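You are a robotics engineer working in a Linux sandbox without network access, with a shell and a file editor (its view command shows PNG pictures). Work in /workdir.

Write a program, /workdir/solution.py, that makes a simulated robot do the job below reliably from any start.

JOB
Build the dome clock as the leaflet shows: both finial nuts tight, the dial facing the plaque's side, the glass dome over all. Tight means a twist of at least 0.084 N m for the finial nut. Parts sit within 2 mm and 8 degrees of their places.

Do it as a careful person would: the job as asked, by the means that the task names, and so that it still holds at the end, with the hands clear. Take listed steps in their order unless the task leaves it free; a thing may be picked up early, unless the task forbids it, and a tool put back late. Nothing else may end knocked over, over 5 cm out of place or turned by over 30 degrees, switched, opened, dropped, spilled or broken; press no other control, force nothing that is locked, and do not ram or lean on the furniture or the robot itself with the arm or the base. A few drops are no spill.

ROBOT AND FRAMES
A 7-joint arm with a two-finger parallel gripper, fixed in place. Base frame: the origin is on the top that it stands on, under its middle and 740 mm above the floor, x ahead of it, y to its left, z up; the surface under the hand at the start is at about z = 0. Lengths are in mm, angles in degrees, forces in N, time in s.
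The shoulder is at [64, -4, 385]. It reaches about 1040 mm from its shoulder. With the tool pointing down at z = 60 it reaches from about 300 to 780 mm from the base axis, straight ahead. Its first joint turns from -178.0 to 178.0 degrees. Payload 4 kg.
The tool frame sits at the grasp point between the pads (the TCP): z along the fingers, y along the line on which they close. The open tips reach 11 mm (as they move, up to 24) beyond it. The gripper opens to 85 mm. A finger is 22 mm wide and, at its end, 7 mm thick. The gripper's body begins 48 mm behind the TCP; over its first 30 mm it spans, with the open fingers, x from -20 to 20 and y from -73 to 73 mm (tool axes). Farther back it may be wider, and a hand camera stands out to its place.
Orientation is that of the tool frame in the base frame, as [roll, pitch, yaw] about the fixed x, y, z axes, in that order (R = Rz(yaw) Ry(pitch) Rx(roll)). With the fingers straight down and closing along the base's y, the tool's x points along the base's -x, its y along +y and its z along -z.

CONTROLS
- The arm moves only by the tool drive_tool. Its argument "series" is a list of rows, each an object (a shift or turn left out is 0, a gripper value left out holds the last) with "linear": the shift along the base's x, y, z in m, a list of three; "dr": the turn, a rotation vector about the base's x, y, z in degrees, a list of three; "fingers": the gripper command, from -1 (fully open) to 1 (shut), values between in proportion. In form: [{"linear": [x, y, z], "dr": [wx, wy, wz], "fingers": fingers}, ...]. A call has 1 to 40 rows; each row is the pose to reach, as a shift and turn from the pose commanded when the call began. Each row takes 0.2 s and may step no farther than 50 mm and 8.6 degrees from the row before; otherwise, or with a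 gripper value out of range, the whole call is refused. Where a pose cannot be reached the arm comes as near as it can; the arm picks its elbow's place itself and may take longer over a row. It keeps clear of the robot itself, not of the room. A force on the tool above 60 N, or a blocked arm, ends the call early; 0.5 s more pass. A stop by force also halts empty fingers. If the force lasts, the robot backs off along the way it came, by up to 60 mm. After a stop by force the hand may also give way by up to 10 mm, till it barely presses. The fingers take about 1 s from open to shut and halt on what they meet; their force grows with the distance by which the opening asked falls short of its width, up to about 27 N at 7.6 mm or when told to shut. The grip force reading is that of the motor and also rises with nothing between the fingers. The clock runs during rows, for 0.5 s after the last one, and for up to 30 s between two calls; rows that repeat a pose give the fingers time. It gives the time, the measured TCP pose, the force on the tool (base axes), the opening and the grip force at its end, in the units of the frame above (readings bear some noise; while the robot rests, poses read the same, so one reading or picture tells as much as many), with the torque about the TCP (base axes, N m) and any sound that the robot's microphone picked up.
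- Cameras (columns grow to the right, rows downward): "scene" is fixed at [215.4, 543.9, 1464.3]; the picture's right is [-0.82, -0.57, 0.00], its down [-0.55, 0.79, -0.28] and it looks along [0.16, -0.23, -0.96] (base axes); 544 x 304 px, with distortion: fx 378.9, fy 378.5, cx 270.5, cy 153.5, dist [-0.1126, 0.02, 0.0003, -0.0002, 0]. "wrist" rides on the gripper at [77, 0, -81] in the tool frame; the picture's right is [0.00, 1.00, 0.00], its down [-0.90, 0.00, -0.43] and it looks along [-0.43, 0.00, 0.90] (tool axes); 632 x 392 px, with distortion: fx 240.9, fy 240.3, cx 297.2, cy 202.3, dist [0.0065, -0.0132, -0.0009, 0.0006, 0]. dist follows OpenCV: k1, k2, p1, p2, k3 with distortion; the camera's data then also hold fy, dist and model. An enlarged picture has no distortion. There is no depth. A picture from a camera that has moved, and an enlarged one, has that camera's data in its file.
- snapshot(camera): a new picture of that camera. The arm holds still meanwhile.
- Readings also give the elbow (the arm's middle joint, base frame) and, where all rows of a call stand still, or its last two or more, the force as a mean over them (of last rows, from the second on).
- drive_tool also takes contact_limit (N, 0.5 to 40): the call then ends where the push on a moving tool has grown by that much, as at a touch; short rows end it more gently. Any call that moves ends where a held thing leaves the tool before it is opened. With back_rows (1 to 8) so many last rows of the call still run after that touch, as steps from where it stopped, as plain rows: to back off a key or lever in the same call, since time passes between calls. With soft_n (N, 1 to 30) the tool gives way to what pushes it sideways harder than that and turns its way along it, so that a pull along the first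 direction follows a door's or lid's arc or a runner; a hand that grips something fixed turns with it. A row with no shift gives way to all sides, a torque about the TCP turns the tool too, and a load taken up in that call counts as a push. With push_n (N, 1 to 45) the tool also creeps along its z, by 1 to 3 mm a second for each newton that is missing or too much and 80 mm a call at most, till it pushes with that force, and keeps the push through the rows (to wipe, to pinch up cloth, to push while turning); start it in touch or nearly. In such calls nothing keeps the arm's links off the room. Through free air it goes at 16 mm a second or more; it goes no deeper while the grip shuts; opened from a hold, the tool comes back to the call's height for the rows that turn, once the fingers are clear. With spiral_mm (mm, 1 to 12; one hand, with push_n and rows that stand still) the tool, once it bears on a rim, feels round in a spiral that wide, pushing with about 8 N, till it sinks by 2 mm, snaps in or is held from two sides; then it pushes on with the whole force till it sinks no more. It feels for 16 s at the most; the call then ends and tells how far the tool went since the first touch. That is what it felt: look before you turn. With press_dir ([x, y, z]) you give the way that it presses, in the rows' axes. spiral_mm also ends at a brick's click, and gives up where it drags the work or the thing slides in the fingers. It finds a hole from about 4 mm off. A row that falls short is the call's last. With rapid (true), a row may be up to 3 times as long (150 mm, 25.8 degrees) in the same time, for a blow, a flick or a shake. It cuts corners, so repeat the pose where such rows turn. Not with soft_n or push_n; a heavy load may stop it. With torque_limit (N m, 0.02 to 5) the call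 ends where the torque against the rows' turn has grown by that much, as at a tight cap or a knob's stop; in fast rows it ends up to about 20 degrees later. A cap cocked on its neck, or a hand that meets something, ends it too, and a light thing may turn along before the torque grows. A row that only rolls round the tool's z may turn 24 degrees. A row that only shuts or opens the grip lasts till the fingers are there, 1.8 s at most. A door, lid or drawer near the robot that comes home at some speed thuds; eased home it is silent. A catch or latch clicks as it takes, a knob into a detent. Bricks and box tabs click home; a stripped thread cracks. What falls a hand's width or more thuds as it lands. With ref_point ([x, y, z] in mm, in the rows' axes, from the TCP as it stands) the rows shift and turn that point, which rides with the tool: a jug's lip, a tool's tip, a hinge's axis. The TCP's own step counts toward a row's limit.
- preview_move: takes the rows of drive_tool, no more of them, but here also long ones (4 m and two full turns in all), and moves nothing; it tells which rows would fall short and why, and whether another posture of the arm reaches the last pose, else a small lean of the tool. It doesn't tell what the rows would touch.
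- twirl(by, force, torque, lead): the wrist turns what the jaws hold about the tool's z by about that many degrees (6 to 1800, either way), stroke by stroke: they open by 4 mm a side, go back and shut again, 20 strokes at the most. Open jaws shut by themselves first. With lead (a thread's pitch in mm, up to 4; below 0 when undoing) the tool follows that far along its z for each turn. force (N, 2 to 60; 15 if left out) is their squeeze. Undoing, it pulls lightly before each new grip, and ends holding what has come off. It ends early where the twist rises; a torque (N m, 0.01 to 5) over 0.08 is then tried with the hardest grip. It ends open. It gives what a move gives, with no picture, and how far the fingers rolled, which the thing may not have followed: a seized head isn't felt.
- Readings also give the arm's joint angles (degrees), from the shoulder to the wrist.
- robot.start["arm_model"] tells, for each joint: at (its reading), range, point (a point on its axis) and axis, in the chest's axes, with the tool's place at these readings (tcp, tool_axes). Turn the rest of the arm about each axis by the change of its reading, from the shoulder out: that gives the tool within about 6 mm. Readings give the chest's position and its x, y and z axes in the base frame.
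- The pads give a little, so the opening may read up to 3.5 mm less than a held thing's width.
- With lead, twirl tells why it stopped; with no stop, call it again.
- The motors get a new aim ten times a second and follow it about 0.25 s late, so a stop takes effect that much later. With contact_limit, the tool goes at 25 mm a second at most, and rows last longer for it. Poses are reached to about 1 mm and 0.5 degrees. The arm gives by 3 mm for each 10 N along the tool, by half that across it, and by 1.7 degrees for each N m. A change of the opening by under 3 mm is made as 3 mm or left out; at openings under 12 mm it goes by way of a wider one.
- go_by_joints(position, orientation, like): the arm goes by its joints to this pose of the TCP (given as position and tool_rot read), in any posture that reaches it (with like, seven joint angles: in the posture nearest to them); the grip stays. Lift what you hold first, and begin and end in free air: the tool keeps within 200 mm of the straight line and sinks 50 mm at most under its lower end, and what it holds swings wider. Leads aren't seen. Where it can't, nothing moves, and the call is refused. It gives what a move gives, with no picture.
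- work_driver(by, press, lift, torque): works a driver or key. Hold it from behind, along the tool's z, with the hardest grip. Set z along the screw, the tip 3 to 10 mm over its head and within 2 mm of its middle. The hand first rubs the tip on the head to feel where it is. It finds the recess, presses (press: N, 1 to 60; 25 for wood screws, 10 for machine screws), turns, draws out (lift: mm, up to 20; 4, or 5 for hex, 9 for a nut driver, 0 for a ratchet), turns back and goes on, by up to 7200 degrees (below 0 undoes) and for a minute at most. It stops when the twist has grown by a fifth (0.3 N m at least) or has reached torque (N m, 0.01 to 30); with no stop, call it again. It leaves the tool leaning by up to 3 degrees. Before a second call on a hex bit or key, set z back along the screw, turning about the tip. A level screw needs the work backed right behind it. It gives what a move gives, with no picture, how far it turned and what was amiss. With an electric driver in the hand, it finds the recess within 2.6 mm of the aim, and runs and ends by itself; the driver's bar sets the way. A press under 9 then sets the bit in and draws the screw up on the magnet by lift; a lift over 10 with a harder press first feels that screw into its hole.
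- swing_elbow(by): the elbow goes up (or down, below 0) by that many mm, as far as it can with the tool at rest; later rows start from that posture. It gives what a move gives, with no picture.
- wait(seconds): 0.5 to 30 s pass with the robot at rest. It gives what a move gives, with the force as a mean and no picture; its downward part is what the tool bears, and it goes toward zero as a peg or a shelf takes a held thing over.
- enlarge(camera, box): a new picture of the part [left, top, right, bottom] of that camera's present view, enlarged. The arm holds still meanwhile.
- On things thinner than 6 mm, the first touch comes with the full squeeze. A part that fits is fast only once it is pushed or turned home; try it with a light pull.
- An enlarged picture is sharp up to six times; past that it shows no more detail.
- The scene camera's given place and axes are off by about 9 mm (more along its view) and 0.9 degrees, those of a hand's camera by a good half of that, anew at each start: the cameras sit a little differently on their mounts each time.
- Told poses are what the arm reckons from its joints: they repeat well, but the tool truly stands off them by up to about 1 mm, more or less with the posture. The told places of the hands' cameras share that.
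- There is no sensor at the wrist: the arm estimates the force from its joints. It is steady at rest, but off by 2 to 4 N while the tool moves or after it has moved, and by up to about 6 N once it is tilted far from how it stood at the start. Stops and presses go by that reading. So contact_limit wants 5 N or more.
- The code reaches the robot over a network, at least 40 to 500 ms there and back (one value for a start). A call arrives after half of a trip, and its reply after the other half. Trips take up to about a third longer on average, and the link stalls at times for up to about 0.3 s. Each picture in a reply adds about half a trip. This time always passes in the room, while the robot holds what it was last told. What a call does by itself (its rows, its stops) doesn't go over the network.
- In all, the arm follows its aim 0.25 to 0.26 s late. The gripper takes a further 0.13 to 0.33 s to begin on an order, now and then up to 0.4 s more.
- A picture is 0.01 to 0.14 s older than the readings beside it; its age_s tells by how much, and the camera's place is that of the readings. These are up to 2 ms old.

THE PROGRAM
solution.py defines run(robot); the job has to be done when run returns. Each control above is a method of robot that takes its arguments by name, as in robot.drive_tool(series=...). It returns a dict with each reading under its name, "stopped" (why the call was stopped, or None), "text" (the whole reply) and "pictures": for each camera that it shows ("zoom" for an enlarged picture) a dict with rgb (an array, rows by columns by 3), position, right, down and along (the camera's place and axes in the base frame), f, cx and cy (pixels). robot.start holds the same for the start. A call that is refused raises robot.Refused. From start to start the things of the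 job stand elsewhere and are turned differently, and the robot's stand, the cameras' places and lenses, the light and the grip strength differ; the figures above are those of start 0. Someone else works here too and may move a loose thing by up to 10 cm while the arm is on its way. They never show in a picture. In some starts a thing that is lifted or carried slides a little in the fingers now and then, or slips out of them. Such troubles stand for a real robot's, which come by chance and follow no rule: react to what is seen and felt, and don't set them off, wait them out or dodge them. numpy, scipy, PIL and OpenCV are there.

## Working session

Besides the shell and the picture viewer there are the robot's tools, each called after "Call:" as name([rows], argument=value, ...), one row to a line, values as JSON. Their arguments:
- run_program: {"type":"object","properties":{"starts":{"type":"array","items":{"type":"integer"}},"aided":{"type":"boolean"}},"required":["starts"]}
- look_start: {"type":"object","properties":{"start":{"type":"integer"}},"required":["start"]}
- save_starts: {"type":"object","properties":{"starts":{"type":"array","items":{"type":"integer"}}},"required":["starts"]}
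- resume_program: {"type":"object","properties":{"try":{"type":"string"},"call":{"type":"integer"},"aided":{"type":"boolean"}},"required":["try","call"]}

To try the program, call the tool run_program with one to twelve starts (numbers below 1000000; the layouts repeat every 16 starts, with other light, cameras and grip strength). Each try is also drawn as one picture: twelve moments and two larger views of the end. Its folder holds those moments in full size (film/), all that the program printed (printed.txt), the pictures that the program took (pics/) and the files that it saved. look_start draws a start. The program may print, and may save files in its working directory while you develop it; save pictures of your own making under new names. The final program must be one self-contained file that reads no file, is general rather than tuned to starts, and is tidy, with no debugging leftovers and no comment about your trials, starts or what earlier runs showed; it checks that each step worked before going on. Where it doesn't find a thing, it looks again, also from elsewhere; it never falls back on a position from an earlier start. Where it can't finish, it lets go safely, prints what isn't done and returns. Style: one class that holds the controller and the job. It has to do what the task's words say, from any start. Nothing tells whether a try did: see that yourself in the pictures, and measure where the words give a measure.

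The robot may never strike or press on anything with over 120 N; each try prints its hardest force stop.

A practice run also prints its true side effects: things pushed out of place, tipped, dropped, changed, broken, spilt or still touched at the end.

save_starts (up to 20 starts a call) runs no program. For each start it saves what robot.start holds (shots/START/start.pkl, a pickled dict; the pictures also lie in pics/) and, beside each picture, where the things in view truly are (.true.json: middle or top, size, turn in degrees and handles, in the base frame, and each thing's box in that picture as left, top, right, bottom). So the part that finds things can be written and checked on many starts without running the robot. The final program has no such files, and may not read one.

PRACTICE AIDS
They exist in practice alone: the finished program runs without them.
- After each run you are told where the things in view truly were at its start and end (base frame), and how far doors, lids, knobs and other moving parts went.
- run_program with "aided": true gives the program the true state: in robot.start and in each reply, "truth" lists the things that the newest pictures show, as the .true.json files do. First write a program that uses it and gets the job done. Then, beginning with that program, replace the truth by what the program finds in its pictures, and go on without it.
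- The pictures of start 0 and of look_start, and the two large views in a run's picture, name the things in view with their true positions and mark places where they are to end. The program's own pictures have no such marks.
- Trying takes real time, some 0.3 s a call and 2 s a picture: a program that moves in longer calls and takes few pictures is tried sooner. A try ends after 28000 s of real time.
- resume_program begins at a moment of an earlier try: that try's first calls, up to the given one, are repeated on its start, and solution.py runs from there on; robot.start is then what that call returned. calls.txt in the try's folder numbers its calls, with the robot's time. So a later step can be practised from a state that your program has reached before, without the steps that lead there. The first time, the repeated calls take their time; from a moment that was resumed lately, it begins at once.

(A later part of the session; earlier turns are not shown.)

```bash
cd /workdir && cat dev/p4b.py && cat dev/patch.py && cat dev/mk.sh dev/lg dev/sv.py
```

```text
def find_hole(ball, views, others):
    """The likeliest direction of a ball's hole, and how plainly the views show its rims there."""
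    count = 4000
    tilt = np.arccos(np.linspace(-0.999, 0.9, count))
    axes = Rotation.from_euler("yz", np.column_stack([tilt, 2.39996 * np.arange(count)])).as_matrix().transpose(0, 2, 1)
    around = np.array([heading(degrees) for degrees in range(0, 360, 18)])
    rims = np.concatenate([radius * around - depth * Z for radius, depth in ((4, 7.5), (2.9, 7.5), (2.1, 6.7))]) @ axes
    along = np.tile(np.cross(Z, around), (3, 1)) @ axes
    scores = np.zeros(count)
    for view in views:
        middle = carry(fit(BALL.shape, ball, [view], others, (1, 0.5, 0.25), (1, 1, 1, 0.1, 0.1, 0.1))[0], 7.5 * Z)
        eye = unit(view.pose[:3, 3] - middle)
        pixels, depth, normal = (values.reshape(count, 60, -1) for values in
                                 edge_geometry(view, shift(middle), rims.reshape(-1, 3), along.reshape(-1, 3)))
        scale = view.f / depth.mean()
        smooth = channels(view, 0.35 * scale)
        detail = (channels(view, 0.1 * scale) - smooth) / (smooth[..., :1] + 25)
        step = np.linalg.norm(np.subtract(*(sample(detail, pixels + s * 0.16 * scale * normal) for s in SIDES)), axis=-1)
        facing = (-axes[:, 2] @ eye > 0.15)[:, None] | ((rims @ eye > 0) & (np.arange(60) < 20))
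        length = np.linalg.norm(np.cross(along, eye), axis=-1) * facing * (np.linalg.norm(np.cross(rims, eye), axis=-1) < 8)
        scores += np.sum(length * (step ** 2 / (step ** 2 + 0.05 ** 2) - 0.3), axis=1)
    return -axes[scores.argmax(), 2], scores.max()


# -------------------------------------------------------------------------------------- gripping

LEANS = np.arange(-40, 70, 2)


@lru_cache(None)
def grips(kind):
    """The ways to hold a kind of thing: its pose in the hand, its width there, and how poor a grip that is."""
    ways = []
    for (point, across, width, depths), pitch, offset in product(kind.holds, range(-150, 151, 5), (0, 3.5, -3.5, 7, -7)):
        for depth, skew in product(depths, (0, 18, -18) if kind is NUT else (0,)):
            hold = (shift(offset, 0, fingertip(width) - depth) @ turn(Y, 180 + pitch) @ turn(X, skew)
                    @ turn(Z, 90 - across) @ shift(-point))
            x, y, z = carry(hold, kind.shape.cloud).T
            askew = 0.17 * abs(skew)
            if not np.any((abs(x) < 12) & (abs(y) > (width + askew) / 2 + 1.5) & (z < fingertip(width) + 1)):
                cost = (0.2 * offset ** 2 + 12 * (depths[0] / depth - 1) + 0.1 * abs(pitch) + 3 * abs(skew)
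                        + 20 * (width != kind.holds[0][2]))
                ways.append(Record(hold=hold, width=width + askew, pitch=pitch, cost=cost))
    return ways


def coaxial(grip):
    """Whether a grip holds a thing so that the wrist turns it about its own axis."""
    return abs(grip.hold[0, 3]) < 1.5 and angle(grip.hold[:3, 2], -Z) < 4


def lowest(shape, T):
    return (shape.corners @ T[2, :3]).min() + T[2, 3]


@lru_cache(None)
def undersides(width):
    """For each lean of the tool, which way is up in the hand, and how far the hand reaches down as it lets go."""
    tools = [pointing(0, lean) for lean in LEANS]
    return np.array([T[2, :3] for T in tools]), np.array([lowest(hand(round(width)), T) for T in tools])


def releases(kind, grip):
    """For each lean of the tool, how badly a held thing would stand if set down so, and the TCP's height for that."""
    ups, hand_bottom = undersides(grip.width)
    bottom = (carry(grip.hold, kind.shape.corners) @ ups.T).min(axis=0)
    tilt = np.degrees(np.arccos(np.clip(ups @ grip.hold[:3, 2], -1, 1)))
    drop = np.maximum(bottom - hand_bottom + 1.3, 0.5)
    cost = np.where(tilt <= kind.settles, 30 * tilt / kind.settles, 100 + np.abs(tilt - 80) / 2)
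    return cost + 4 * drop ** 2 + 0.1 * np.abs(LEANS), drop - bottom

import pickle,time,sys,traceback
np.set_printoptions(suppress=True,precision=2,linewidth=170)
ALL=[BASE,CUP,CARRIER,BALL,PLINTH,COLUMN,PLATFORM,NUT,MOVEMENT,CREST,DOME,LEFT_BOARD,RIGHT_BOARD,LEAFLET,STAND];KN={k.name:k for k in ALL}
class Spy:
    def __init__(s,robot): s.r=robot;s.n=0;s.start=robot.start;s.Refused=robot.Refused;s.truth={};s.f=open('log.txt','w',buffering=1);s.last=None;s.known={}
    def log(s,*a): print(f'[{s.n}]',*a,file=s.f)
    def __getattr__(s,name):
        def call(**k):
            s.n+=1
            try: r=getattr(s.r,name)(**k)
            except s.Refused as e: s.log(name,'REFUSED',e);raise
            if 'truth' in r:
                s.truth=r['truth']
                for t in s.truth:
                    old=s.known.setdefault(t['name'],[]);p=np.array(t['centre'],float)
                    if not any(np.linalg.norm(p-o)<10 for o in old) and not(s.c.held and np.linalg.norm(p-s.c.held.pose[:3,3])<330 and s.c.held.kind.name.split()[-1] in t['name']):
                        if s.n>60: s.log('  NEWPOS',t['name'],p,'tilt',t['tilt'],'nearest old',min([int(np.linalg.norm(p-o)) for o in old],default=-1),'tool',s.c.tool[:3,3].round())
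                        old.append(p)
            if 'position' in r:
                s.last=r;extra={a:b for a,b in k.items() if a not in('series','position','orientation','like')}
                s.log(' .',name[:5],len(k.get('series',[])),extra or '',r['position'],r['tool_rot'],'F',r['contact_force'],'g',r['finger_gap'],'q',[round(x) for x in r['joint angles']],'t',r['clock'],*(['STOP',r['stopped']] if r['stopped'] else []),*[f'{a}={r[a]}' for a in r if 'sound' in a or 'heard' in a])
                if name not in('drive_tool','go_by_joints') or r['stopped']: s.log('   TEXT',r['text'][:700].replace('\n',' | '))
            return r
        return call
def state(c):
    return dict(things=[(t.kind.name,t.pose.copy(),t.seat,t.staged) for t in c.things],held=c.things.index(c.held) if c.held in c.things else None,grip=c.grip and dict(vars(c.grip)),
        tool=c.tool,gap=c.gap,**{a:getattr(c,a,None) for a in('correction','mat','wood','table','mount','wall','aim','floor','lost','joints')})
def instrument(c,spy):
    G=globals();out=open('fits.pkl','wb')
    class LOG:
        def append(e): pickle.dump(e,out);out.flush()
    pic=c.picture
    def picture(*a,**k):
        v=pic(*a,**k);v.name=spy.n;v.tool=c.tool;v.gap=c.gap
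        if c.held: spy.log('  off aim',(c.tool-c.aim)[:3,3],twist(c.aim,c.tool))
        return v
    c.picture=picture
    PNG=set()
    def pv(v):
        png=None if v.name in PNG else cv2.imencode('.png',v.rgb)[1];PNG.add(v.name)
        return dict(png=png,name=v.name,pose=v.pose,told=v.told,f=v.f,centre=v.centre,tool=v.tool,gap=v.gap)
    f0=G['fit'];f1=G['recognise'];f2=G['find_hole']
    def fit(shape,T,views,*a,**k):
        r=f0(shape,T,views,*a,**k);who=sys._getframe(1).f_code.co_name
        if who in('refit','settle'):
            kind=[x for x in ALL if x.shape is shape][0];d=r[0][:3,3]-T[:3,3];w=twist(T,r[0])
            if who=='settle': d=d@c.tool[:3,:3];w=w@c.tool[:3,:3]
            if who=='settle' and sys._getframe(2).f_code.co_name!='sight_held': return r
            spy.log('  fit',who,kind.name,[v.name for v in views],'d',d,'w',w,f'share {r[1]:.2f} len {r[2]:.0f}')
            s=state(c);LOG.append(dict(n=spy.n,who=who,kind=kind.name,prior=T,pose=r[0],share=r[1],views=[pv(v) for v in views],state=s,truth=spy.truth))
        return r
    def recognise(kinds,spots,views,others,wood):
        r=f1(kinds,spots,views,others,wood)
        spy.log('  recognise',[v.name for v in views],r and f'{r.kind.name} {carry(r.pose,r.kind.shape.middle)} tilt {angle(r.pose[:3,2],Z):.0f} share {r.share:.2f}')
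        s=state(c);LOG.append(dict(n=spy.n,who='recognise',kinds=[k.name for k in kinds],spots=spots,kind=r and r.kind.name,pose=r and r.pose,views=[pv(v) for v in views],state=s,truth=spy.truth))
        return r
    def find_hole(ball,views,others):
        r=f2(ball,views,others);tr=[t['tilt'] for t in spy.truth if 'ball' in t['name'] and np.linalg.norm(t['centre']-ball[:3,3])<14]
        spy.log('  hole',f'tilt {angle(r[0],-Z):.0f} az {bearing(r[0]):.0f} score {r[1]:.1f} truth',tr)
        s=state(c);LOG.append(dict(n=spy.n,who='hole',kind=BALL.name,pose=ball,views=[pv(v) for v in views],state=s,truth=spy.truth))
        return r
    G.update(fit=fit,recognise=recognise,find_hole=find_hole)
    def wrapm(name,show):
        m=getattr(c,name)
        def w(*a,**k):
            if name in('assemble','insert','tighten','set_down','search','examine_ball'): pickle.dump(dict(state(c),lenses=c.lenses),open(f'state_{spy.n}.pkl','wb'))
            spy.log('==',name,show(*a),f'cpu {time.process_time():.0f}')
            try: return m(*a,**k)
            except Trouble as e: spy.log('!! TROUBLE in',name,e);raise
        setattr(c,name,w)
    def way(w): T=w.tool;return f"c{w.cost:.0f} pitch{w.grip.pitch} hold{w.grip.hold[:3,3]} gap{w.gap} lean{np.degrees(np.arcsin(T[2,0])):.0f}/{np.degrees(np.arcsin(T[2,1])):.0f}"
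    wrapm('assemble',lambda k,s:k.name);wrapm('pick',lambda t,w:f'{t.kind.name} {t.pose[:3,3]} tilt {angle(t.pose[:3,2],Z):.0f} '+way(w));wrapm('insert',lambda s:c.held.kind.name)
    for n in('set_down','tighten','recover','survey','take_stock','square_carrier','search','examine_ball','find_clock','make_room'): wrapm(n,lambda *a:'')
    m0=c.confirm
    def confirm(t,seat):
        try: m0(t,seat)
        finally: g=t.kind.nearest(c.goal(t.kind,seat),t.pose);spy.log('  SEATED',t.kind.name,t.seat is not None,carry(t.pose,t.kind.shape.middle)-carry(g,t.kind.shape.middle),twist(g,t.pose))
    c.confirm=confirm
    return LOG
def run(robot):
    spy=Spy(robot)
    if RESUME:
        s=pickle.load(open(RESUME,'rb'));spy.start=dict(robot.start,pictures=s['lenses']);spy.n=int(RESUME.split('_')[-1][:-4])
    c=spy.c=Clockmaker(spy)
    if RESUME:
        for a in('correction','mat','wood','table','mount','wall','aim'): setattr(c,a,s[a])
        c.wood=tuple(c.wood);c.things=[];c.lost=s.get('lost') or []
        for n,T,seat,st in s['things']: t=Thing(KN[n],T);t.seat=seat;t.staged=st;c.things.append(t)
        if s['held'] is not None: c.held=c.things[s['held']];c.grip=Record(**s['grip'])
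    LOG=instrument(c,spy)
    try: main(c)
    except SystemExit: pass
    except Exception: traceback.print_exc(file=sys.stdout)
    for t in spy.truth: spy.log('END',t['name'],t['centre'],t['yaw'],t['tilt'])
    import resource;print('MB',resource.getrusage(0).ru_maxrss//1024,'calls',spy.n,'cpu',round(time.process_time()))
def main(c):
    if not RESUME: return c.build()
    steps=STEPS[len(c.clock())-1:]
    if c.held or c.lost: c.attempt(c.recover)
    while steps and c.attempt(c.assemble,*steps[0]): steps.pop(0)
    c.attempt(c.retire);print('left',len(steps))
#!/bin/bash
# usage: mk.sh [state.pkl] [extra.py]
cd /workdir; { cat dev/p1.py dev/p2.py dev/p3.py dev/p4.py dev/p4b.py dev/p5.py dev/p6.py dev/p7.py dev/patch.py; echo "RESUME='$1'"; [ -n "$2" ] && cat $2; } > solution.py; python3 -m py_compile solution.py
OMP_NUM_THREADS=1 python3 dev/smoke.py
#!/bin/bash
# lg run from to [regex] [width]
awk -F'[][]' -v a=$2 -v b=$3 '$2>=a && $2<=b' /workdir/runs/$1*/log.txt | grep -v 'off aim\|TEXT' | grep -E "${4:-.}" | sed -e 's/, / /g; s/\.[0-9]\([] ]\)/\1/g; s/  */ /g; s/{.contact_limit.: /L/; s/; the commanded.*//; s/ t [0-9.]*//; s/pendulum //; s/stopped in row/row/; s/the force on the tool changed by as much as was asked/touch/' | cut -c1-${5:-150}
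exec(open('/workdir/dev/dv.py').read())
for f in ('p4','p4b'): exec(open(f'/workdir/dev/{f}.py').read())
exec(open('/workdir/dev/p5.py').read()+open('/workdir/dev/p6.py').read())
import pickle,time
def unpk(v,E=np.eye(4),name=''):
    return Record(rgb=cv2.imdecode(v['png'],1),told=v['told'],pose=v['told']@E if v['tool'] is not None else v['told'],f=v['f'],centre=v['centre'],cache={},weight=1.,name=name,
      blockers=[(hand(85,False),v['tool'],.8)] if v['tool'] is not None else [])
def SV(s,cal=True):
    f=sorted(glob.glob(f'/workdir/runs/01[234]_start{s}/survey.pkl'))[-1]
    d=pickle.load(open(f,'rb'));E=np.eye(4);d=Record(**d)
    if cal: E,d.table=pickle.load(open(f'/workdir/dev/cal{s}.pkl','rb'))
    d.E=E;d.wide=[unpk(v,E,f'w{i}') for i,v in enumerate(d.wide)];d.views=[unpk(v,E,f'{s}:{i}') for i,v in enumerate(d.views)]
    return d
DEBUG=0
NAMES={'base':'dome clock base','platform':'clock platform','movement':'dome clock movement','crest':'dial crest'}
def offline(s):
    class R: pass
    r=R();r.start=pickle.load(open(f'/workdir/shots/{s%16}/start.pkl','rb'))
    c=Clockmaker(r);d=SV(s);c.mat,c.wood=find_mat(d.wide);c.correction=d.E;c.table=d.table
    return c,d
def compare(c,truth,quiet=True):
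    out=[]
    for t in c.things:
        tr=[x for x in truth if x['name']==NAMES.get(t.kind.name,t.kind.name)]
        if not tr: continue
        w=carry(t.pose,t.kind.shape.corners);m=carry(t.pose,t.kind.shape.middle)
        x=min(tr,key=lambda x:np.linalg.norm(m-x['centre']));e=m-x['centre'];tilt=angle(t.pose[:3,2],Z)
        dy=wrap(bearing(t.pose[:3,0])-x['yaw'],t.kind.period) if t.kind.period and tilt<40 else 0
        bad=np.linalg.norm(e)>2.6 or (t.kind is not BALL and abs(tilt-x['tilt'])>6) or abs(dy)>4
        if bad or not quiet: out.append(f"{t.kind.name} {m[:2].round()} e{e.round(1)} tilt {tilt:.0f}/{x['tilt']} dy {dy:.0f}")
    return out
ALL=[BASE,CUP,CARRIER,BALL,PLINTH,COLUMN,PLATFORM,NUT,MOVEMENT,CREST,DOME,LEFT_BOARD,RIGHT_BOARD,LEAFLET,STAND];KN={k.name:k for k in ALL}
def stock(s):
    f=sorted(glob.glob(f'/workdir/runs/*_start{s}/stock.pkl'))[-1];d=Record(**pickle.load(open(f,'rb')))
    for e in d.log+getattr(d,'balls',[]): e['views']=[unpk(v,d.E) for v in e['views']]
    return d
exec(open('/workdir/dev/p5.py').read()+open('/workdir/dev/p6.py').read()+open('/workdir/dev/p7.py').read())
def restore(path,joints=None):
    """A Clockmaker from a state pickle (or a state dict in fits.pkl)."""
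    s=pickle.load(open(path,'rb')) if isinstance(path,str) else path
    c=Clockmaker(Record(start=pickle.load(open('/workdir/shots/0/start.pkl','rb'))))
    for a in('correction','mat','wood','table','mount','wall','aim','tool','gap'): setattr(c,a,s[a])
    c.things=[];c.wood=tuple(c.wood)
    for n,T,seat,st in s['things']: t=Thing(KN[n],T);t.seat=seat;t.staged=st;c.things.append(t)
    if s['held'] is not None: c.held=c.things[s['held']];c.grip=Record(**s['grip'])
    q=s.get('joints')
    if q is None: q=posture(c.aim,c.joints)[0]
    if q is not None: c.joints=q
    return c
def fits(run):
    f=open(glob.glob(f'/workdir/runs/{run}*/fits.pkl')[0],'rb');L=[];P={}
    while True:
        try: e=pickle.load(f)
        except Exception: break
        if isinstance(e,list): return e
        for v in e['views']: v['png']=P.setdefault(v['name'],v['png'])
        L.append(e)
    return L
def mkviews(e):
    return [Record(rgb=cv2.imdecode(v['png'],1),told=v['told'],pose=v['pose'],f=v['f'],centre=v['centre'],cache={},name=str(v['name']),blockers=[(hand(round(v['gap']),False),v['tool'],.8)]) for v in e['views']]
```

```bash
cd /workdir && cat dev/p5.py
```

```text
# ------------------------------------------------------------------------------------ the worker

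SEEN = 0.22
EMPTY = 1.0
MARGIN = 12.0
LOOSE_TOP = 72.0
SIGHT = unit([-0.57, 0, 0.82])
TORQUE, PITCH = 0.13, 0.8
DOME_ENTRY = 6.1
LEVEL = (30, 30, 0.05, 0.02, 0.02, 15)


class Thing:
    """Something on the table. Its seat is its pose on the clock's base, once it has been put there."""

    def __init__(self, kind, pose):
        self.kind, self.pose, self.seat = kind, pose, None
        self.staged = False


class Clockmaker:
    """Controls the arm and builds the clock."""

    def __init__(self, robot):
        self.robot = robot
        self.held = self.grip = None
        self.read(robot.start)
        self.lenses = robot.start["pictures"]
        self.lens = self.lenses["wrist"]
        self.mount = inverse(self.tool) @ camera_pose(self.lens)
        self.mounts = []
        self.correction = self.mat = np.eye(4)
        self.table, self.wall = np.array([-np.inf, np.inf]), np.inf
        self.things = [Thing(STAND, np.eye(4))]
        self.floor = 0.0
        self.lost, self.shunned = [], []
        self.dice = np.random.default_rng(1)

    # ------------------------------------------------------------------------------- moving

    def read(self, reply, aim=None):
        """Takes in a reply. The aim is the pose that the arm is now told to hold, if it got there."""
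        self.tool = shift(reply["position"])
        self.tool[:3, :3] = Rotation.from_euler("xyz", reply["tool_rot"], degrees=True).as_matrix()
        self.gap = reply["finger_gap"]
        self.joints = np.array(reply["joint angles"], float)
        self.force = np.array(reply["contact_force"], float)
        stopped = reply.get("stopped")
        if aim is not None and not stopped and np.linalg.norm(aim[:3, 3] - self.tool[:3, 3]) > 5:
            stopped = "it fell short"
        if stopped and aim is not None:
            self.shunned.append(aim)
        self.aim = self.tool if stopped or aim is None else aim
        thing = self.held
        if thing and (stopped or self.gap > EMPTY):
            thing.pose = self.tool @ self.grip.hold
        if thing and self.gap <= EMPTY:
            self.held = self.grip = None
            self.lose(thing)
            raise Trouble(f"the {thing.kind.name} slipped out of the fingers")
        return stopped

    def glide(self, goal, step=25.0, **options):
        """Moves the tool along a straight line. Returns why it was stopped, if it was."""
        way, rotation = goal[:3, 3] - self.aim[:3, 3], twist(self.aim, goal)
        count = min(38, int(max(np.linalg.norm(way) / step, np.linalg.norm(rotation) / 6)) + 1)
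        shares = np.minimum(np.arange(1, count + 3) / count, 1)
        rows = [{"linear": (way * s / 1000).tolist(), "dr": (rotation * s).tolist()} for s in shares]
        return self.read(self.robot.drive_tool(series=rows, **options), goal)

    def lower(self, goal, step):
        """Glides until the tool touches something. The force reading is rough, so a touch has to be felt twice."""
        return self.glide(goal, step, contact_limit=7) and self.glide(goal, step, contact_limit=7)

    def misgivings(self, T):
        """A cost for a pose of the tool that is like those which it has failed to get to."""
        return 40 * sum(np.linalg.norm((T - U)[:2, 3]) < 30 and np.abs(T - U)[:3, :3].max() < 0.3 for U in self.shunned)

    def rise(self, height, step=25.0):
        self.check(self.glide(shift(Z * height) @ self.aim, step))

    def withdraw(self):
        """Rises until the fingers can open and shut freely."""
        cloud = self.obstacles()
        for height in range(0, 240, 15):
            if all(self.clear(shift(Z * height) @ self.aim, gap, cloud, grip=self.grip) for gap in (10, 50, 85)):
                break
        if height:
            self.glide(shift(Z * height) @ self.aim)

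    def open_to(self, gap):
        if abs(gap - self.gap) > 1.5:
            self.read(self.robot.drive_tool(series=[{"fingers": float(np.clip(1 - gap / 42.5, -1, 1))}]), self.aim)

    def obstacles(self, but=()):
        """Points on everything that the hand has to keep clear of."""
        return np.concatenate([carry(thing.pose, thing.kind.shape.cloud) for thing in self.things
                               if thing is not self.held and thing not in but])

    def over_table(self, points, margin):
        """Which points lie over the known part of the table, grown by a margin, and short of the wall behind it."""
        local = carry(inverse(self.mat), points)[..., :2]
        return np.all((local > self.table[0] - margin) & (local < self.table[1] + margin), axis=-1) & (local[..., 1] < self.wall)

    def clear(self, tool, gap, cloud, margin=MARGIN, below=MARGIN, grip=None):
        """Whether the hand, and the held thing if its grip is given, can come straight down to a pose."""
        for shape, T in [(hand(round(gap)), tool)] + ([(self.held.kind.shape, tool @ grip.hold)] if grip else []):
            corners = carry(T, shape.corners)
            if np.any(corners[:, 2] - below < np.maximum(self.floor, self.support(corners, 2))):
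                return False
            near_arm = (np.linalg.norm((corners - SHOULDER)[:, :2], axis=1) < 85) & (corners[:, 2] > 90)
            if near_arm.any() or not self.over_table(corners, 100).all():
                return False
            if touches(shape, T, cloud, margin, below):
                return False
        return True

    def stand_off(self, T, cloud):
        """Where to rise from a pose or to come down to it: at the pose itself or, close to the robot, farther out."""
        out = (T[:3, 3] - SHOULDER) * [1, 1, 0]
        for _ in range(int(190 - np.linalg.norm(out)) // 10 if T[2, 3] < 150 else 0):
            farther = shift(10 * unit(out) + 4 * Z) @ T
            if not self.clear(farther, self.gap, cloud, 1, 1, self.grip):
                break
            T = farther
        return T

    def route(self, goal):
        """The lowest clear way to a pose: the poses to glide to first, the joint angles and poses to pass, and the last glides."""
        cloud = self.obstacles()
        ends = [self.stand_off(T, cloud) for T in (self.aim, goal)]
        low = min(T[2, 3] for T in ends)
        for level in [low, *np.arange(low // 25 * 25 + 25, 520, 25)]:
            start, end = (shift(Z * max(0.0, level - T[2, 3])) @ T for T in ends)
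            before = [T for T, previous in ((ends[0], self.aim), (start, ends[0])) if not np.allclose(T, previous)]
            first = nudged(self.joints, start) if before else self.joints
            last = posture(end, first)[0]
            if last is None or before and posture(start, first)[0] is None:
                continue
            error = start[:3, 3] - limbs(first)[2][:3, 3]
            count = int(np.abs(last - first).max() / 4 + np.linalg.norm(end[:3, 3] - start[:3, 3]) / 15) + 2
            way = []
            for share in np.linspace(0, 1, count):
                joints = first + share * (last - first)
                elbow, wrist, tool = limbs(joints)
                tool = shift((1 - share) * error) @ tool
                if not (self.clear(tool, self.gap, cloud, grip=self.grip) and passes(elbow, wrist, cloud)):
                    break
                way.append((joints, tool))
            else:
                pieces = int(np.abs(last - first).max() / 70) + 1
                after = [goal] if ends[1] is goal else [ends[1], goal]
                return before, [way[round(k * (count - 1) / pieces)] for k in range(1, pieces + 1)], after
        raise Trouble("there is no clear way for the arm")

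    def travel(self, goal):
        """Goes up, across and down to a pose, clear of everything that is known."""
        before, way, after = self.route(goal)
        for _ in range(3):
            if before:
                for T in before:
                    self.check(self.glide(shift(Z) @ T))
                before, way, after = self.route(goal)
        for joints, tool in way:
            orientation = Rotation.from_matrix(tool[:3, :3]).as_euler("xyz", degrees=True)
            try:
                reply = self.robot.go_by_joints(position=tool[:3, 3].tolist(), orientation=orientation.tolist(),
                                                like=joints.tolist())
            except self.robot.Refused as refusal:
                self.shunned.append(goal)
                raise Trouble(f"the arm refused a move: {refusal}")
            self.check(self.read(reply, tool))
        for T in after:
            self.check(self.glide(T))

    def reach(self, goal):
        """Travels to a pose if there is a clear way to it, and tells whether there was."""
        try:
            self.route(goal)
        except Trouble:
            return False
        self.travel(goal)
        return True

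    def check(self, stopped):
        if stopped:
            raise Trouble(f"a move was stopped: {stopped}")

    # ------------------------------------------------------------------------------ looking

    def picture(self, box=None, camera="wrist"):
        """An undistorted view of a box of a camera's picture, or of all of it."""
        height, width = self.lenses[camera]["rgb"].shape[:2]
        box = [0, 0, width, height] if box is None else [int(v) for v in box]
        shot = self.robot.enlarge(camera=camera, box=box)["pictures"]["zoom"]
        told = camera_pose(shot)
        on_hand = camera == "wrist"
        if on_hand:
            self.mounts.append(inverse(self.tool) @ told)
            self.tool = told @ inverse(self.mount)
        return Record(rgb=np.asarray(shot["rgb"]), told=told, pose=told @ self.correction if on_hand else told,
                      f=shot["f"], centre=np.array([shot["cx"], shot["cy"]]),
                      blockers=[(hand(round(self.gap), False), self.tool, 0.8)] if on_hand else [])

    def close_up(self, place, size):
        """An enlarged view of what lies within some distance of a place."""
        lens = Record(pose=self.tool @ self.mount @ self.correction, f=self.lens["f"],
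                      centre=np.array([self.lens["cx"], self.lens["cy"]]))
        pixel, depth = project(lens, place)
        whole = np.array(self.lens["rgb"].shape[1::-1])
        half = whole * np.clip(size * lens.f / depth / whole[1], 1 / 12, 1 / 2)
        pixel = np.clip(pixel, half, whole - half)
        return self.picture(np.r_[pixel - half, pixel + half])

    def look(self, place, size, count, slant, distance, but=(), seen=()):
        """Enlarged views of a place from several sides, if possible at a slant from the vertical and at a distance."""
        cloud, others = self.obstacles(), self.others(*but)
        target = place + size / 3 * np.array([[0, 0, 0], X, -X, Y, -Y])
        options = []
        for towards, lean, farther in product(range(0, 360, 15), range(-40, 61, 10), (1, 1.25, 1.6)):
            T = pointing(towards, lean)
            sight = T[:3, :3] @ SIGHT
            T = placed(T, place - farther * distance * sight - T[:3, :3] @ self.mount[:3, 3])
            cost = abs(angle(sight, -Z) - slant) + 30 * (farther - 1) + 0.2 * max(lean, 0)
            if cost < 60:
                joints, awkward = posture(T, self.joints)
                options += [(cost + 0.3 * awkward + self.misgivings(T), T, sight, joints)] * (joints is not None)
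        views, apart = [], 1.6 * slant * np.sin(np.pi / max(count, 3))
        while options and len(views) < count:
            sights = [place - view.pose[:3, 3] for view in [*seen, *views]]
            options.sort(key=lambda o: -o[0] - 0.03 * np.abs(o[3] - self.joints).sum()
                         - sum(max(0.0, apart - angle(o[2], sight)) for sight in sights))
            while options:
                _, T, _, _ = options.pop()
                eye = carry(T, self.mount[:3, 3])
                if (self.clear(T, self.gap, cloud, grip=self.grip)
                        and not any(hidden(target, eye, shape, at).sum() > 1 for shape, at, _ in others) and self.reach(T)):
                    views.append(self.close_up(place, size))
                    break
        return views

    def overlook(self, place, towards, height=340):
        """Takes the hand high over a place, or as near to that as it comes with ease."""
        out = (np.asarray(place) - SHOULDER) * [1, 1, 0]
        place = SHOULDER * [1, 1, 0] + unit(out) * np.clip(np.linalg.norm(out), 310, 620) + Z * height
        poses = [pointing(towards + extra, 0, place) for extra in (0, 15, -15, 30, -30)]
        self.travel(min(poses, key=lambda T: posture(T, self.joints)[1] + angle(T[:3, 0], heading(towards)) / 2))

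    def survey(self):
        """Pictures of the whole work place from above everything on it."""
        stations = [(x, -50 * s, 90 * s) for s in SIDES for x in (-260, 0, 260)] + [(-100, 0, 0), (100, 0, 180)]
        stations = [(carry(self.mat, [x, y, 0]), bearing(self.mat[:3, 0]) + towards) for x, y, towards in stations]
        stations.sort(key=lambda station: wrap(station[1] - bearing(station[0] - SHOULDER)))
        views, aside = [], self.dice.uniform(-25, 25, 3) * [1, 1, 0]
        self.floor = 280.0
        for place, towards in stations:
            self.overlook(place + aside, towards)
            views += [self.picture(box) for box in self.tiles()]
        self.floor = 0.0
        return views

    def get_bearings(self):
        """Finds the work mat, surveys the table and calibrates the hand camera. Returns the views of the survey."""
        self.floor = 280.0
        self.open_to(85)
        wide = [self.picture(camera="scene"), self.picture()]
        away = shift(SHOULDER) @ turn(Z, min(MAST - 15 - self.joints[0], 0)) @ shift(-SHOULDER)
        self.glide(shift(Z * (360 - self.aim[2, 3])) @ away @ self.aim)
        centre = find_mat(wide)[0][:3, 3]
        for extra in (120, 0, -120):
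            self.overlook(centre, bearing(centre - SHOULDER) + extra, 360)
            wide.append(self.picture())
        self.mat, self.wood = find_mat(wide)
        views = wide[2:] + self.survey()
        mount = np.mean(self.mounts[:4] + self.mounts[4::4], axis=0)
        self.mount = frame(mount[:3, 0], mount[:3, 2], mount[:3, 3])
        self.correction, spots = calibrate(views)
        self.table = np.percentile((spots - self.mat[:2, 3]) @ self.mat[:2, :2], [0.3, 99.7], axis=0)
        for view in views:
            view.pose = view.told @ self.correction
        return views

    def tiles(self):
        """The whole picture of the hand camera, and three boxes that show its clear part twice as large."""
        height, width = self.lens["rgb"].shape[:2]
        corners = [(0, 0.08 * height), (0.45 * width, 0.08 * height), (0.22 * width, 0.4 * height)]
        return [None] + [(x, y, x + width / 2, y + height / 2) for x, y in corners]

    # ------------------------------------------------------------------------ knowing the place

    def others(self, *but):
        """The known things that may hide something, as models, poses and margins."""
        return [(thing.kind.shape, thing.pose, -0.5 if thing.kind in BOARDS else 1.0) for thing in self.things
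                if thing is not self.held and thing not in but]

    def support(self, points, margin=0.0):
        """The height of what things would lie on at some points: the table or a board."""
        height = np.zeros(np.shape(points)[:-1])
        for thing in self.things:
            if thing.kind in BOARDS:
                local = np.abs(carry(inverse(thing.pose), points)[..., :2])
                height[np.all(local < thing.kind.shape.hulls[0].high[:2] + margin, axis=-1)] = BOARD_TOP
        return height

    def the(self, kind):
        """The one thing of a kind."""
        for thing in self.things:
            if thing.kind is kind:
                return thing
        raise Trouble(f"the {kind.name} has not been found")

    def clock(self):
        """The base and the parts that are seated on it."""
        return [thing for thing in self.things if thing.seat is not None]

    def missing(self):
        """The kinds of the parts whose places aren't known, one for each part."""
        kinds = [BASE] + [kind for kind, _ in STEPS]
        for thing in self.things:
            if thing.kind in kinds:
                kinds.remove(thing.kind)
        return kinds

    def standing(self, kind, T, views):
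        """The pose of a thing that stands level near pose T, and the share of its edges that the views confirm."""
        views = best_views(views, carry(T, kind.shape.middle), self.others())
        return fit(kind.shape, T, views, self.others(), (6, 3, 1.5, 0.8), LEVEL, count=300)[:2]

    def find_boards(self, views):
        """Finds the two boards, and the parts that stand in their holders."""
        points = grid(-420, 421, -138, 139, 3.0, BOARD_TOP, self.mat)
        scores = consensus(views, "wood", self.wood, points, self.others())
        for board in BOARDS:
            a, b = board.shape.hulls[0].high[:2]
            options = []
            for T in patches(scores, points, lambda x, y: np.maximum(abs(x) - a, abs(y) - b), 10, range(-90, 90, 4)):
                for spin in (0, 180):
                    pose, share = self.standing(board, T @ turn(Z, spin), views)
                    parts = [(part, *self.standing(part, pose @ at, views)) for owner, part, at in HOLDERS if owner is board]
                    options.append((share + np.mean([part[2] for part in parts]), pose, parts))
            _, pose, parts = max(options, key=lambda option: option[0])
            self.things += [Thing(board, pose)] + [Thing(part, T) for part, T, share in parts if share > SEEN]
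            scores[self.support(points) > 0] = -1

    def find_leaflet(self, views):
        points = grid(-520, 520, -480, 480, 3.0, 0, self.mat)
        scores = consensus(views, "ivory", self.wood, points, self.others())
        guesses = patches(scores, points, lambda x, y: np.maximum(abs(x) - 212, np.where(y < 20, -y, 99)), 20,
                          range(-40, 41, 2))
        pose, _ = max((self.standing(LEAFLET, T, views) for T in guesses), key=lambda option: option[1])
        self.things.append(Thing(LEAFLET, pose))
        self.wall = carry(inverse(self.mat) @ pose, LEAFLET.shape.corners)[:, 1].max()

    def find_dome(self, views, points):
        """Looks for the dome by its knob."""
        points = points + DOME.holds[0][0]
        scores = consensus(views, "brass", self.wood, points, self.others())
        options = [self.standing(DOME, T, views) for T in patches(scores, points, lambda x, y: np.hypot(x, y) - 11, 10, [0])]
        pose, share = max(options, key=lambda option: option[1])
        if share > SEEN:
            self.things.append(Thing(DOME, pose))

    def find_base(self, views, points):
        """Looks for the clock's base by its brass plate and its plaque."""
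        points = points + Z * PLATE_TOP
        scores = consensus(views, "brass", self.wood, points, self.others())
        for T in patches(scores, points, lambda x, y: np.hypot(x, y) - 48, 12, [0]):
            T = self.standing(BASE, T, views)[0]
            ring = np.array([[T[:3, 3] + 63 * heading(degrees) + 8 * Z for degrees in range(360)]])
            plaque = ndimage.uniform_filter1d(consensus(views, "brass", self.wood, ring)[0], 33, mode="wrap").argmax()
            pose, share = self.standing(BASE, shift(T[:3, 3]) @ turn(Z, plaque + 90), views)
            if share > SEEN:
                self.things.append(Thing(BASE, pose))
                self.things[-1].seat = np.eye(4)
                return

    def find_clock(self):
        """Finds the base again after it has been moved, with all that is on it."""
        base, clock = self.the(BASE), self.clock()
        self.floor = 40 + max(-lowest(thing.kind.shape, OVER @ thing.pose) for thing in clock)
        views = self.look(base.pose[:3, 3], 190, 4, 22, 450, but=self.things)
        self.floor = 0.0
        rest = [thing for thing in self.things if thing not in clock]
        self.things = list(rest)
        self.find_base(views, grid(-200, 200, -200, 200, 2.5, 0, base.pose))
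        found, self.things = self.clock(), rest + clock
        if found:
            self.note(base, found[0].pose)

    def blobs(self, views, points, colour):
        """Where the views agree on a colour that no known thing explains, as middles and areas, largest first."""
        scores = consensus(views, colour, self.wood, points + (7 + self.support(points))[..., None] * Z, self.others())
        scores[~self.over_table(points, 15)] = -1
        labels, count = ndimage.label(ndimage.gaussian_filter(scores, 0.8) > -0.3)
        cell = np.linalg.norm(points[0, 1] - points[0, 0]) ** 2
        found = [(points[labels == label].mean(axis=0), np.sum(labels == label) * cell) for label in range(1, count + 1)
                 if scores[labels == label].max() > 0]
        return sorted((blob for blob in found if blob[1] > 45), key=lambda blob: -blob[1])

    def identify(self, spot, kinds, size):
        """Looks closely at a spot and notes which of some kinds of thing is there."""
        views = self.look(spot + (0.4 * size + self.support(spot)) * Z, size, 3, 40, 215)
        spots = [spot + Z * height for height in {float(self.support(spot, 12 * s)) for s in SIDES}]
        found = len(views) > 1 and recognise(kinds, spots, views, self.others(), self.wood)
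        if found and found.share > SEEN:
            if found.kind in (BALL, PLINTH, COLUMN) and found.pose[2, 2] < 0:
                found.pose = found.pose @ shift(2 * found.kind.shape.middle) @ OVER
            self.things.append(Thing(found.kind, found.pose))
            return self.things[-1]

    def scan(self, views, points):
        """Looks for the missing parts wherever the views show something new, within a grid of points on the table."""
        if BASE in self.missing():
            self.find_base(views, points)
        if DOME in self.missing():
            self.find_dome(views, points)
        empty = [np.full(3, np.inf)]
        self.floor = LOOSE_TOP
        for colour in ["brass"] * 3 + ["ivory"]:
            if any(kind.colour == colour for kind in self.missing()):
                for spot, area in self.blobs(views, points, colour)[:20]:
                    kinds = [kind for kind in dict.fromkeys(self.missing()) if kind not in (BASE, DOME)
                             and kind.colour == colour and (kind is COLUMN or 0.33 * kind.shape.radius ** 2 < area)]
                    size = 8 + 1.3 * max((kind.shape.radius for kind in kinds), default=0)
                    if kinds and cdist([spot], empty).min() > 5 and not self.identify(spot, kinds, size):
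                        empty.append(spot)
        self.floor = 0.0

    def take_stock(self):
        """Finds everything on the table, with further surveys if something is missing."""
        del self.things[1:]
        views, points = self.get_bearings(), grid(-620, 620, -480, 480, 2.5, 0, self.mat)
        self.find_leaflet(views)
        self.find_base(views, points)
        self.find_boards(views)
        self.scan(views, points)
        for _ in range(2):
            if self.missing():
                self.scan(self.survey(), points)
```

```bash
cd /workdir && cat dev/p6.py
```

```text
    def search(self):
        """Looks for the missing parts around the places where something was lost, and then all over the table."""
        self.withdraw()
        self.open_to(85)
        while self.lost:
            place = self.lost.pop() * [1, 1, 0]
            self.floor = 190.0 if DOME in self.missing() else LOOSE_TOP
            views = self.look(place, 150, 4, 22, 400, but=self.things)
            self.scan(views, grid(-170, 170, -170, 170, 2.5, 0, shift(place)))
        if self.missing():
            self.scan(self.survey(), grid(-620, 620, -480, 480, 2.5, 0, self.mat))

    def lose(self, thing):
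        """Forgets where a thing is, but not where to begin the search for it."""
        self.things.remove(thing)
        self.lost.append(carry(thing.pose, thing.kind.shape.middle))

    def loose(self, kind):
        """The loose part of a kind that is nearest to the hand, after a search if need be."""
        if not any(thing.kind is kind and thing.seat is None for thing in self.things):
            self.search()
        for thing in sorted(self.things, key=lambda thing: np.linalg.norm(thing.pose[:3, 3] - self.tool[:3, 3])):
            if thing.kind is kind and thing.seat is None:
                return thing
        raise Trouble(f"no {kind.name} was found")

    def note(self, thing, pose):
        """Notes a new pose of a thing; what is seated on it goes along."""
        change, thing.pose = pose @ inverse(thing.pose), pose
        for other in self.things:
            if other.seat is not None and other.kind.host is thing.kind:
                self.note(other, change @ other.pose)

    def refit(self, thing, views, reach, slack):
        """Corrects the pose of a thing by some views, and tells whether they show it."""
        slack = (*slack[:5], slack[5] if thing.kind.period else 0.01)
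        others = self.others(thing) + ([(self.held.kind.shape, self.tool @ self.grip.hold, 1.0)] if self.held else [])
        pose, share, length = fit(thing.kind.shape, thing.pose, views, others, np.geomspace(reach, 0.2, 5), slack)
        seen = share > SEEN and length > 10
        if seen:
            self.note(thing, pose)
        return seen

    # ------------------------------------------------------------------------------- planning

    def access(self, kind, grip, pose, cloud, rise):
        """How hard it is to have the hand on a thing at a pose and to rise from there, with the opening to use."""
        tool = pose @ inverse(grip.hold)
        joints, awkward = posture(tool, self.joints)
        best = Record(cost=np.inf)
        if joints is None or posture(shift(Z * rise) @ tool, joints)[0] is None or not passes(*limbs(joints)[:2], cloud):
            return best
        own = carry(pose, kind.shape.cloud)
        for penalty, play, margin in ((30, 6, 1), (12, 9, 2), (0, 9, 4)):
            gap = max(grip.width + play, 13)
            if not (all(self.clear(tool, opening, cloud, margin, 1.0) for opening in (gap, grip.width))
                    and not touches(hand(round(gap)), tool, own, 1.0, 1.0)):
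                break
            best = Record(cost=penalty + 0.3 * awkward + self.misgivings(tool), tool=tool, pose=pose, gap=gap, grip=grip)
        return best

    def goal(self, kind, seat):
        """The pose in which a part is to sit, given its seat on the base."""
        host = self.the(kind.host)
        return host.pose @ inverse(host.seat) @ seat

    def placing(self, kind, grip, seat, cloud):
        """The best way to put a part, held with some grip, on its seat, and from how high it has to drop there."""
        best = Record(cost=np.inf)
        if kind is NUT and not coaxial(grip):
            return best
        for drop in [2.5, 4] if kind is BALL else [0.7] + [drop for drop in (3, 6, 9) if drop < kind.entry - 4]:
            for pose in kind.variants(shift(Z * drop) @ self.goal(kind, seat)) if 3 * drop < best.cost else ():
                way = self.access(kind, grip, pose, cloud, kind.entry + 25)
                way.cost, way.drop = way.cost + 3 * drop, drop
                best = min(best, way, key=lambda way: way.cost)
        return best

    def choose_grip(self, thing, estimate, outlook):
        """The best way to pick a thing up. What follows is judged by a quick estimate and by a thorough outlook."""
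        kind, cloud = thing.kind, self.obstacles(but=[thing])
        poses = np.array(kind.variants(thing.pose))
        options = []
        for grip in grips(kind):
            bound = grip.cost + estimate(grip)
            tools = poses @ inverse(grip.hold)
            bottoms = (tools[:, 2, :3] @ hand(round(grip.width)).corners.T).min(axis=1) + tools[:, 2, 3]
            above = (bottoms > self.support(thing.pose[:3, 3], -8) + 1) & (tools[:, 2, 2] < -0.3) & (bound < np.inf)
            options += [(bound + 30 * abs(tools[i, 2, 1]) + self.dice.random(), grip, poses[i]) for i in np.nonzero(above)[0]]
        best, outlooks = Record(cost=np.inf), {}
        for bound, grip, pose in sorted(options, key=lambda option: option[0]):
            if bound > best.cost - 15 or len(outlooks) > 40:
                break
            if outlooks.get(id(grip), 0) < np.inf:
                way = self.access(kind, grip, pose, cloud, 50)
                if bound + way.cost < best.cost:
                    if id(grip) not in outlooks:
                        outlooks[id(grip)] = outlook(grip, cloud)
                    way.cost += bound + outlooks[id(grip)]
                    best = min(best, way, key=lambda way: way.cost)
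        return best

    def hindrance(self, points, but=()):
        """How much the hand would be hindered in handling a part from all sides at each of some places on the table."""
        out, cloud = np.linalg.norm((points - SHOULDER)[:, :2], axis=1), self.obstacles(but)[::4]
        space = (cdist(points[:, :2], cloud[:, :2]) - 0.7 * np.minimum(cloud[:, 2], 150)).min(axis=1)
        awkward = 0.25 * np.abs(out - 450) + 0.8 * np.maximum(bearing((points - SHOULDER).T) - 55, 0)
        return np.where(self.over_table(points, -70) & (out > 330) & (out < 640), awkward + np.maximum(90 - space, 0), np.inf)

    def free_spots(self):
        """Places on the table with room all around, the best first."""
        points = grid(-100, 700, -600, 700, 20).reshape(-1, 3)
        return points[np.argsort(self.hindrance(points) + 10 * self.dice.random(len(points)))]

    # ------------------------------------------------------------------------------- handling

    def stereo(self, place, size):
        """Close views of a place from where the hand is and, if there is room, from a little to the side before."""
        here, cloud, views = self.aim, self.obstacles(), []
        for side in SIDES:
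            aside = shift(Z * 15) @ here @ shift(0, 45 * side, 0)
            if all(self.clear(shift(Z * 15) @ here @ shift(0, step * side, 0), self.gap, cloud, 5, 5, self.grip)
                   for step in (9, 18, 27, 36, 45)) and posture(aside, self.joints)[0] is not None:
                self.rise(15)
                self.check(self.glide(aside))
                views.append(self.close_up(place, size))
                self.check(self.glide(shift(Z * 15) @ here))
                self.check(self.glide(here))
                break
        return views + [self.close_up(place, size)]

    def grasp(self, thing, way):
        """Closes the fingers on a thing, after a last look at where it is."""
        if way.cost == np.inf:
            raise Trouble(f"the hand cannot get at the {thing.kind.name}")
        kind, grip, thing.pose = thing.kind, way.grip, way.pose
        self.withdraw()
        self.open_to(way.gap)
        self.travel(shift(Z * 25) @ way.tool)
        views = self.stereo(carry(thing.pose, kind.shape.middle), kind.shape.radius + 6)
        level = thing.pose[2, 2] > 0.9998
        seen = self.refit(thing, views, 2.5, (3, 3, 0.7, 0.1, 0.1, 5) if level or kind is BALL else (3, 3, 1, 4, 4, 4))
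        if not seen:
            self.lose(thing)
            raise Trouble(f"the {kind.name} is no longer where it was")
        tool = thing.pose @ inverse(grip.hold)
        tool[2, 3] = max(tool[2, 3], way.tool[2, 3] - 0.5)
        self.check(self.lower(shift(Z * 15) @ tool, 5))
        self.check(self.lower(tool, 3))
        self.open_to(0)
        if not max(grip.width - 4.5, EMPTY) < self.gap < grip.width + 2.5:
            self.open_to(way.gap)
            self.lose(thing)
            raise Trouble(f"the fingers missed the {kind.name}")
        self.held, self.grip = thing, Record(hold=inverse(self.tool) @ thing.pose, width=grip.width)

    def pick(self, thing, way):
        self.grasp(thing, way)
        self.rise(22, 4)
        self.sight_held()

    def sight_held(self):
        """Measures how the held thing lies in the hand, where it may have slid. Returns the view."""
        kind, expected = self.held.kind, self.tool @ self.grip.hold
        view = self.close_up(carry(expected, kind.shape.middle) - 4 * Z, kind.shape.radius + 10)
        pitch = 0.01 if kind is BALL else 1.0

        def settle(T, play):
            return fit(kind.shape, T, [view], self.others(), np.geomspace(0.6 + play / 3, 0.2, 5),
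                       (play, 0.6, play, 0.5 * pitch, 4 * play * pitch, 0.5 * pitch), expected, axes=self.tool[:3, :3])

        pose, share, length = settle(expected, 0.7)
        if share < 0.4 or np.linalg.norm(pose[:3, 3] - expected[:3, 3]) > 1.5:
            pivot = self.tool @ shift(Z * (fingertip(self.grip.width) - 4))
            starts = [pivot @ shift(x, 0, z) @ turn(Y, tilt) @ inverse(pivot) @ expected
                      for x, z, tilt in product((0, 4, -4), (0, 4, -4, 8), (0,) if kind is BALL else (0, 12, -12))]
            pose, share, length = max((settle(T, 5) for T in starts), key=lambda result: result[1] * result[2])
        if share < SEEN or length < 10:
            raise Trouble(f"the {kind.name} is not seen in the fingers")
        self.grip.hold = inverse(self.tool) @ pose
        return view

    def let_go(self, gap):
        """Opens the fingers and rises clear of what they held."""
        self.held = self.grip = None
        self.open_to(gap)
        self.rise(25, 5)

    def set_down(self):
        """Puts the held thing on a free spot, as upright as the hand can, and sees how it came to rest."""
        kind, cloud, spots = self.held.kind, self.obstacles(), self.free_spots()[:40:3]
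        costs, heights = releases(kind, self.grip)
        best = Record(cost=np.inf)
        for i in np.argsort(costs)[:30]:
            for rank, spot in enumerate(spots):
                for towards in range(0, 360, 20) if costs[i] + 4 * rank < best.cost - 15 else ():
                    pose = pointing(towards, LEANS[i], Z * heights[i]) @ self.grip.hold
                    pose = shift(spot - carry(pose, kind.shape.middle) * [1, 1, 0]) @ pose
                    way = self.access(kind, self.grip, pose, cloud, 50)
                    way.cost, way.spot = way.cost + costs[i] + 4 * rank, spot
                    best = min(best, way, key=lambda way: way.cost)
        if best.cost == np.inf:
            raise Trouble(f"there is no place to set the {kind.name} down")
        self.travel(shift(Z * 15) @ best.tool)
        if self.lower(best.tool, 2) and self.tool[2, 3] > best.tool[2, 3] + 6:
            raise Trouble(f"something is in the way of the {kind.name}")
        thing = self.held
        self.let_go(best.gap + 4)
        self.withdraw()
        self.open_to(85)
        if kind is not DOME:
            self.things.remove(thing)
            self.floor = kind.shape.radius
            thing = self.identify(best.spot, [kind], 8 + 1.3 * kind.shape.radius)
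            self.floor = 0.0
        if thing:
            thing.staged = True
        else:
            self.lost.append(best.spot)
            self.search()

    def examine_ball(self, ball):
        """Looks all around a ball for its hole. One that shows no hole stands on it."""
        self.open_to(85)
        middle = carry(ball.pose, 7.5 * Z)
        views = self.look(middle, 12, 2, 35, 135, but=[ball]) + self.look(middle, 12, 6, 75, 135, but=[ball])
        if not self.refit(ball, views, 1.5, (2, 2, 0.7, 0.01, 0.01, 0.01)):
            self.lose(ball)
            raise Trouble("the ball is no longer where it was")
        middle = carry(ball.pose, 7.5 * Z)
        hole, plainness = find_hole(ball.pose, views, self.others(ball))
        ball.pose = shift(middle) @ swing(-Z, hole if plainness > 12 else -Z) @ shift(-7.5 * Z)

    def staging(self, thing):
        """The best way to pick a thing up in order to set it down elsewhere."""
        return self.choose_grip(thing, lambda grip: releases(thing.kind, grip)[0].min(), lambda grip, cloud: 50)

    def make_room(self, thing):
        """Sets aside a loose part that keeps the hand from a thing."""
        options = []
        for other in list(self.things):
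            distance = np.linalg.norm(other.pose[:2, 3] - thing.pose[:2, 3])
            if other is not thing and other.kind.holds and other.seat is None and distance < 260:
                self.things.remove(other)
                helps = self.staging(thing).cost < np.inf
                self.things.append(other)
                if helps or distance < 45 + other.kind.shape.radius and not other.staged:
                    options.append((distance - 300 * helps, other))
        for _, other in sorted(options, key=lambda option: option[0]):
            way = self.staging(other)
            if way.cost < np.inf:
                self.pick(other, way)
                return self.set_down()
        raise Trouble(f"the hand cannot get at the {thing.kind.name}")

    def fetch(self, kind, seat):
        """Takes a part of a kind with a grip that serves to put it on its seat, by way of a free spot if need be."""
        for _ in range(6):
            thing = self.loose(kind)
            if kind is BALL and (thing.staged or self.hindrance(thing.pose[None, :3, 3], [thing])[0] < 35):
                thing.staged = True
                self.examine_ball(thing)
            upright = angle(thing.pose[:3, 2], Z) < 3 and (kind is not BALL or thing.staged)
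            direct = staging = Record(cost=np.inf)
            if upright or kind in (CARRIER, CREST):
                direct = self.choose_grip(thing, lambda grip: 0.4 * abs(grip.pitch),
                                          lambda grip, cloud: self.placing(kind, grip, seat, cloud).cost)
            if direct.cost > 70 and not (thing.staged and direct.cost < np.inf):
                staging = self.staging(thing)
            if min(direct.cost, staging.cost) == np.inf:
                self.make_room(thing)
                continue
            self.pick(thing, direct if direct.cost < staging.cost else staging)
            if direct.cost < staging.cost:
                return thing
            self.set_down()
        raise Trouble(f"the {kind.name} could not be turned upright")
```

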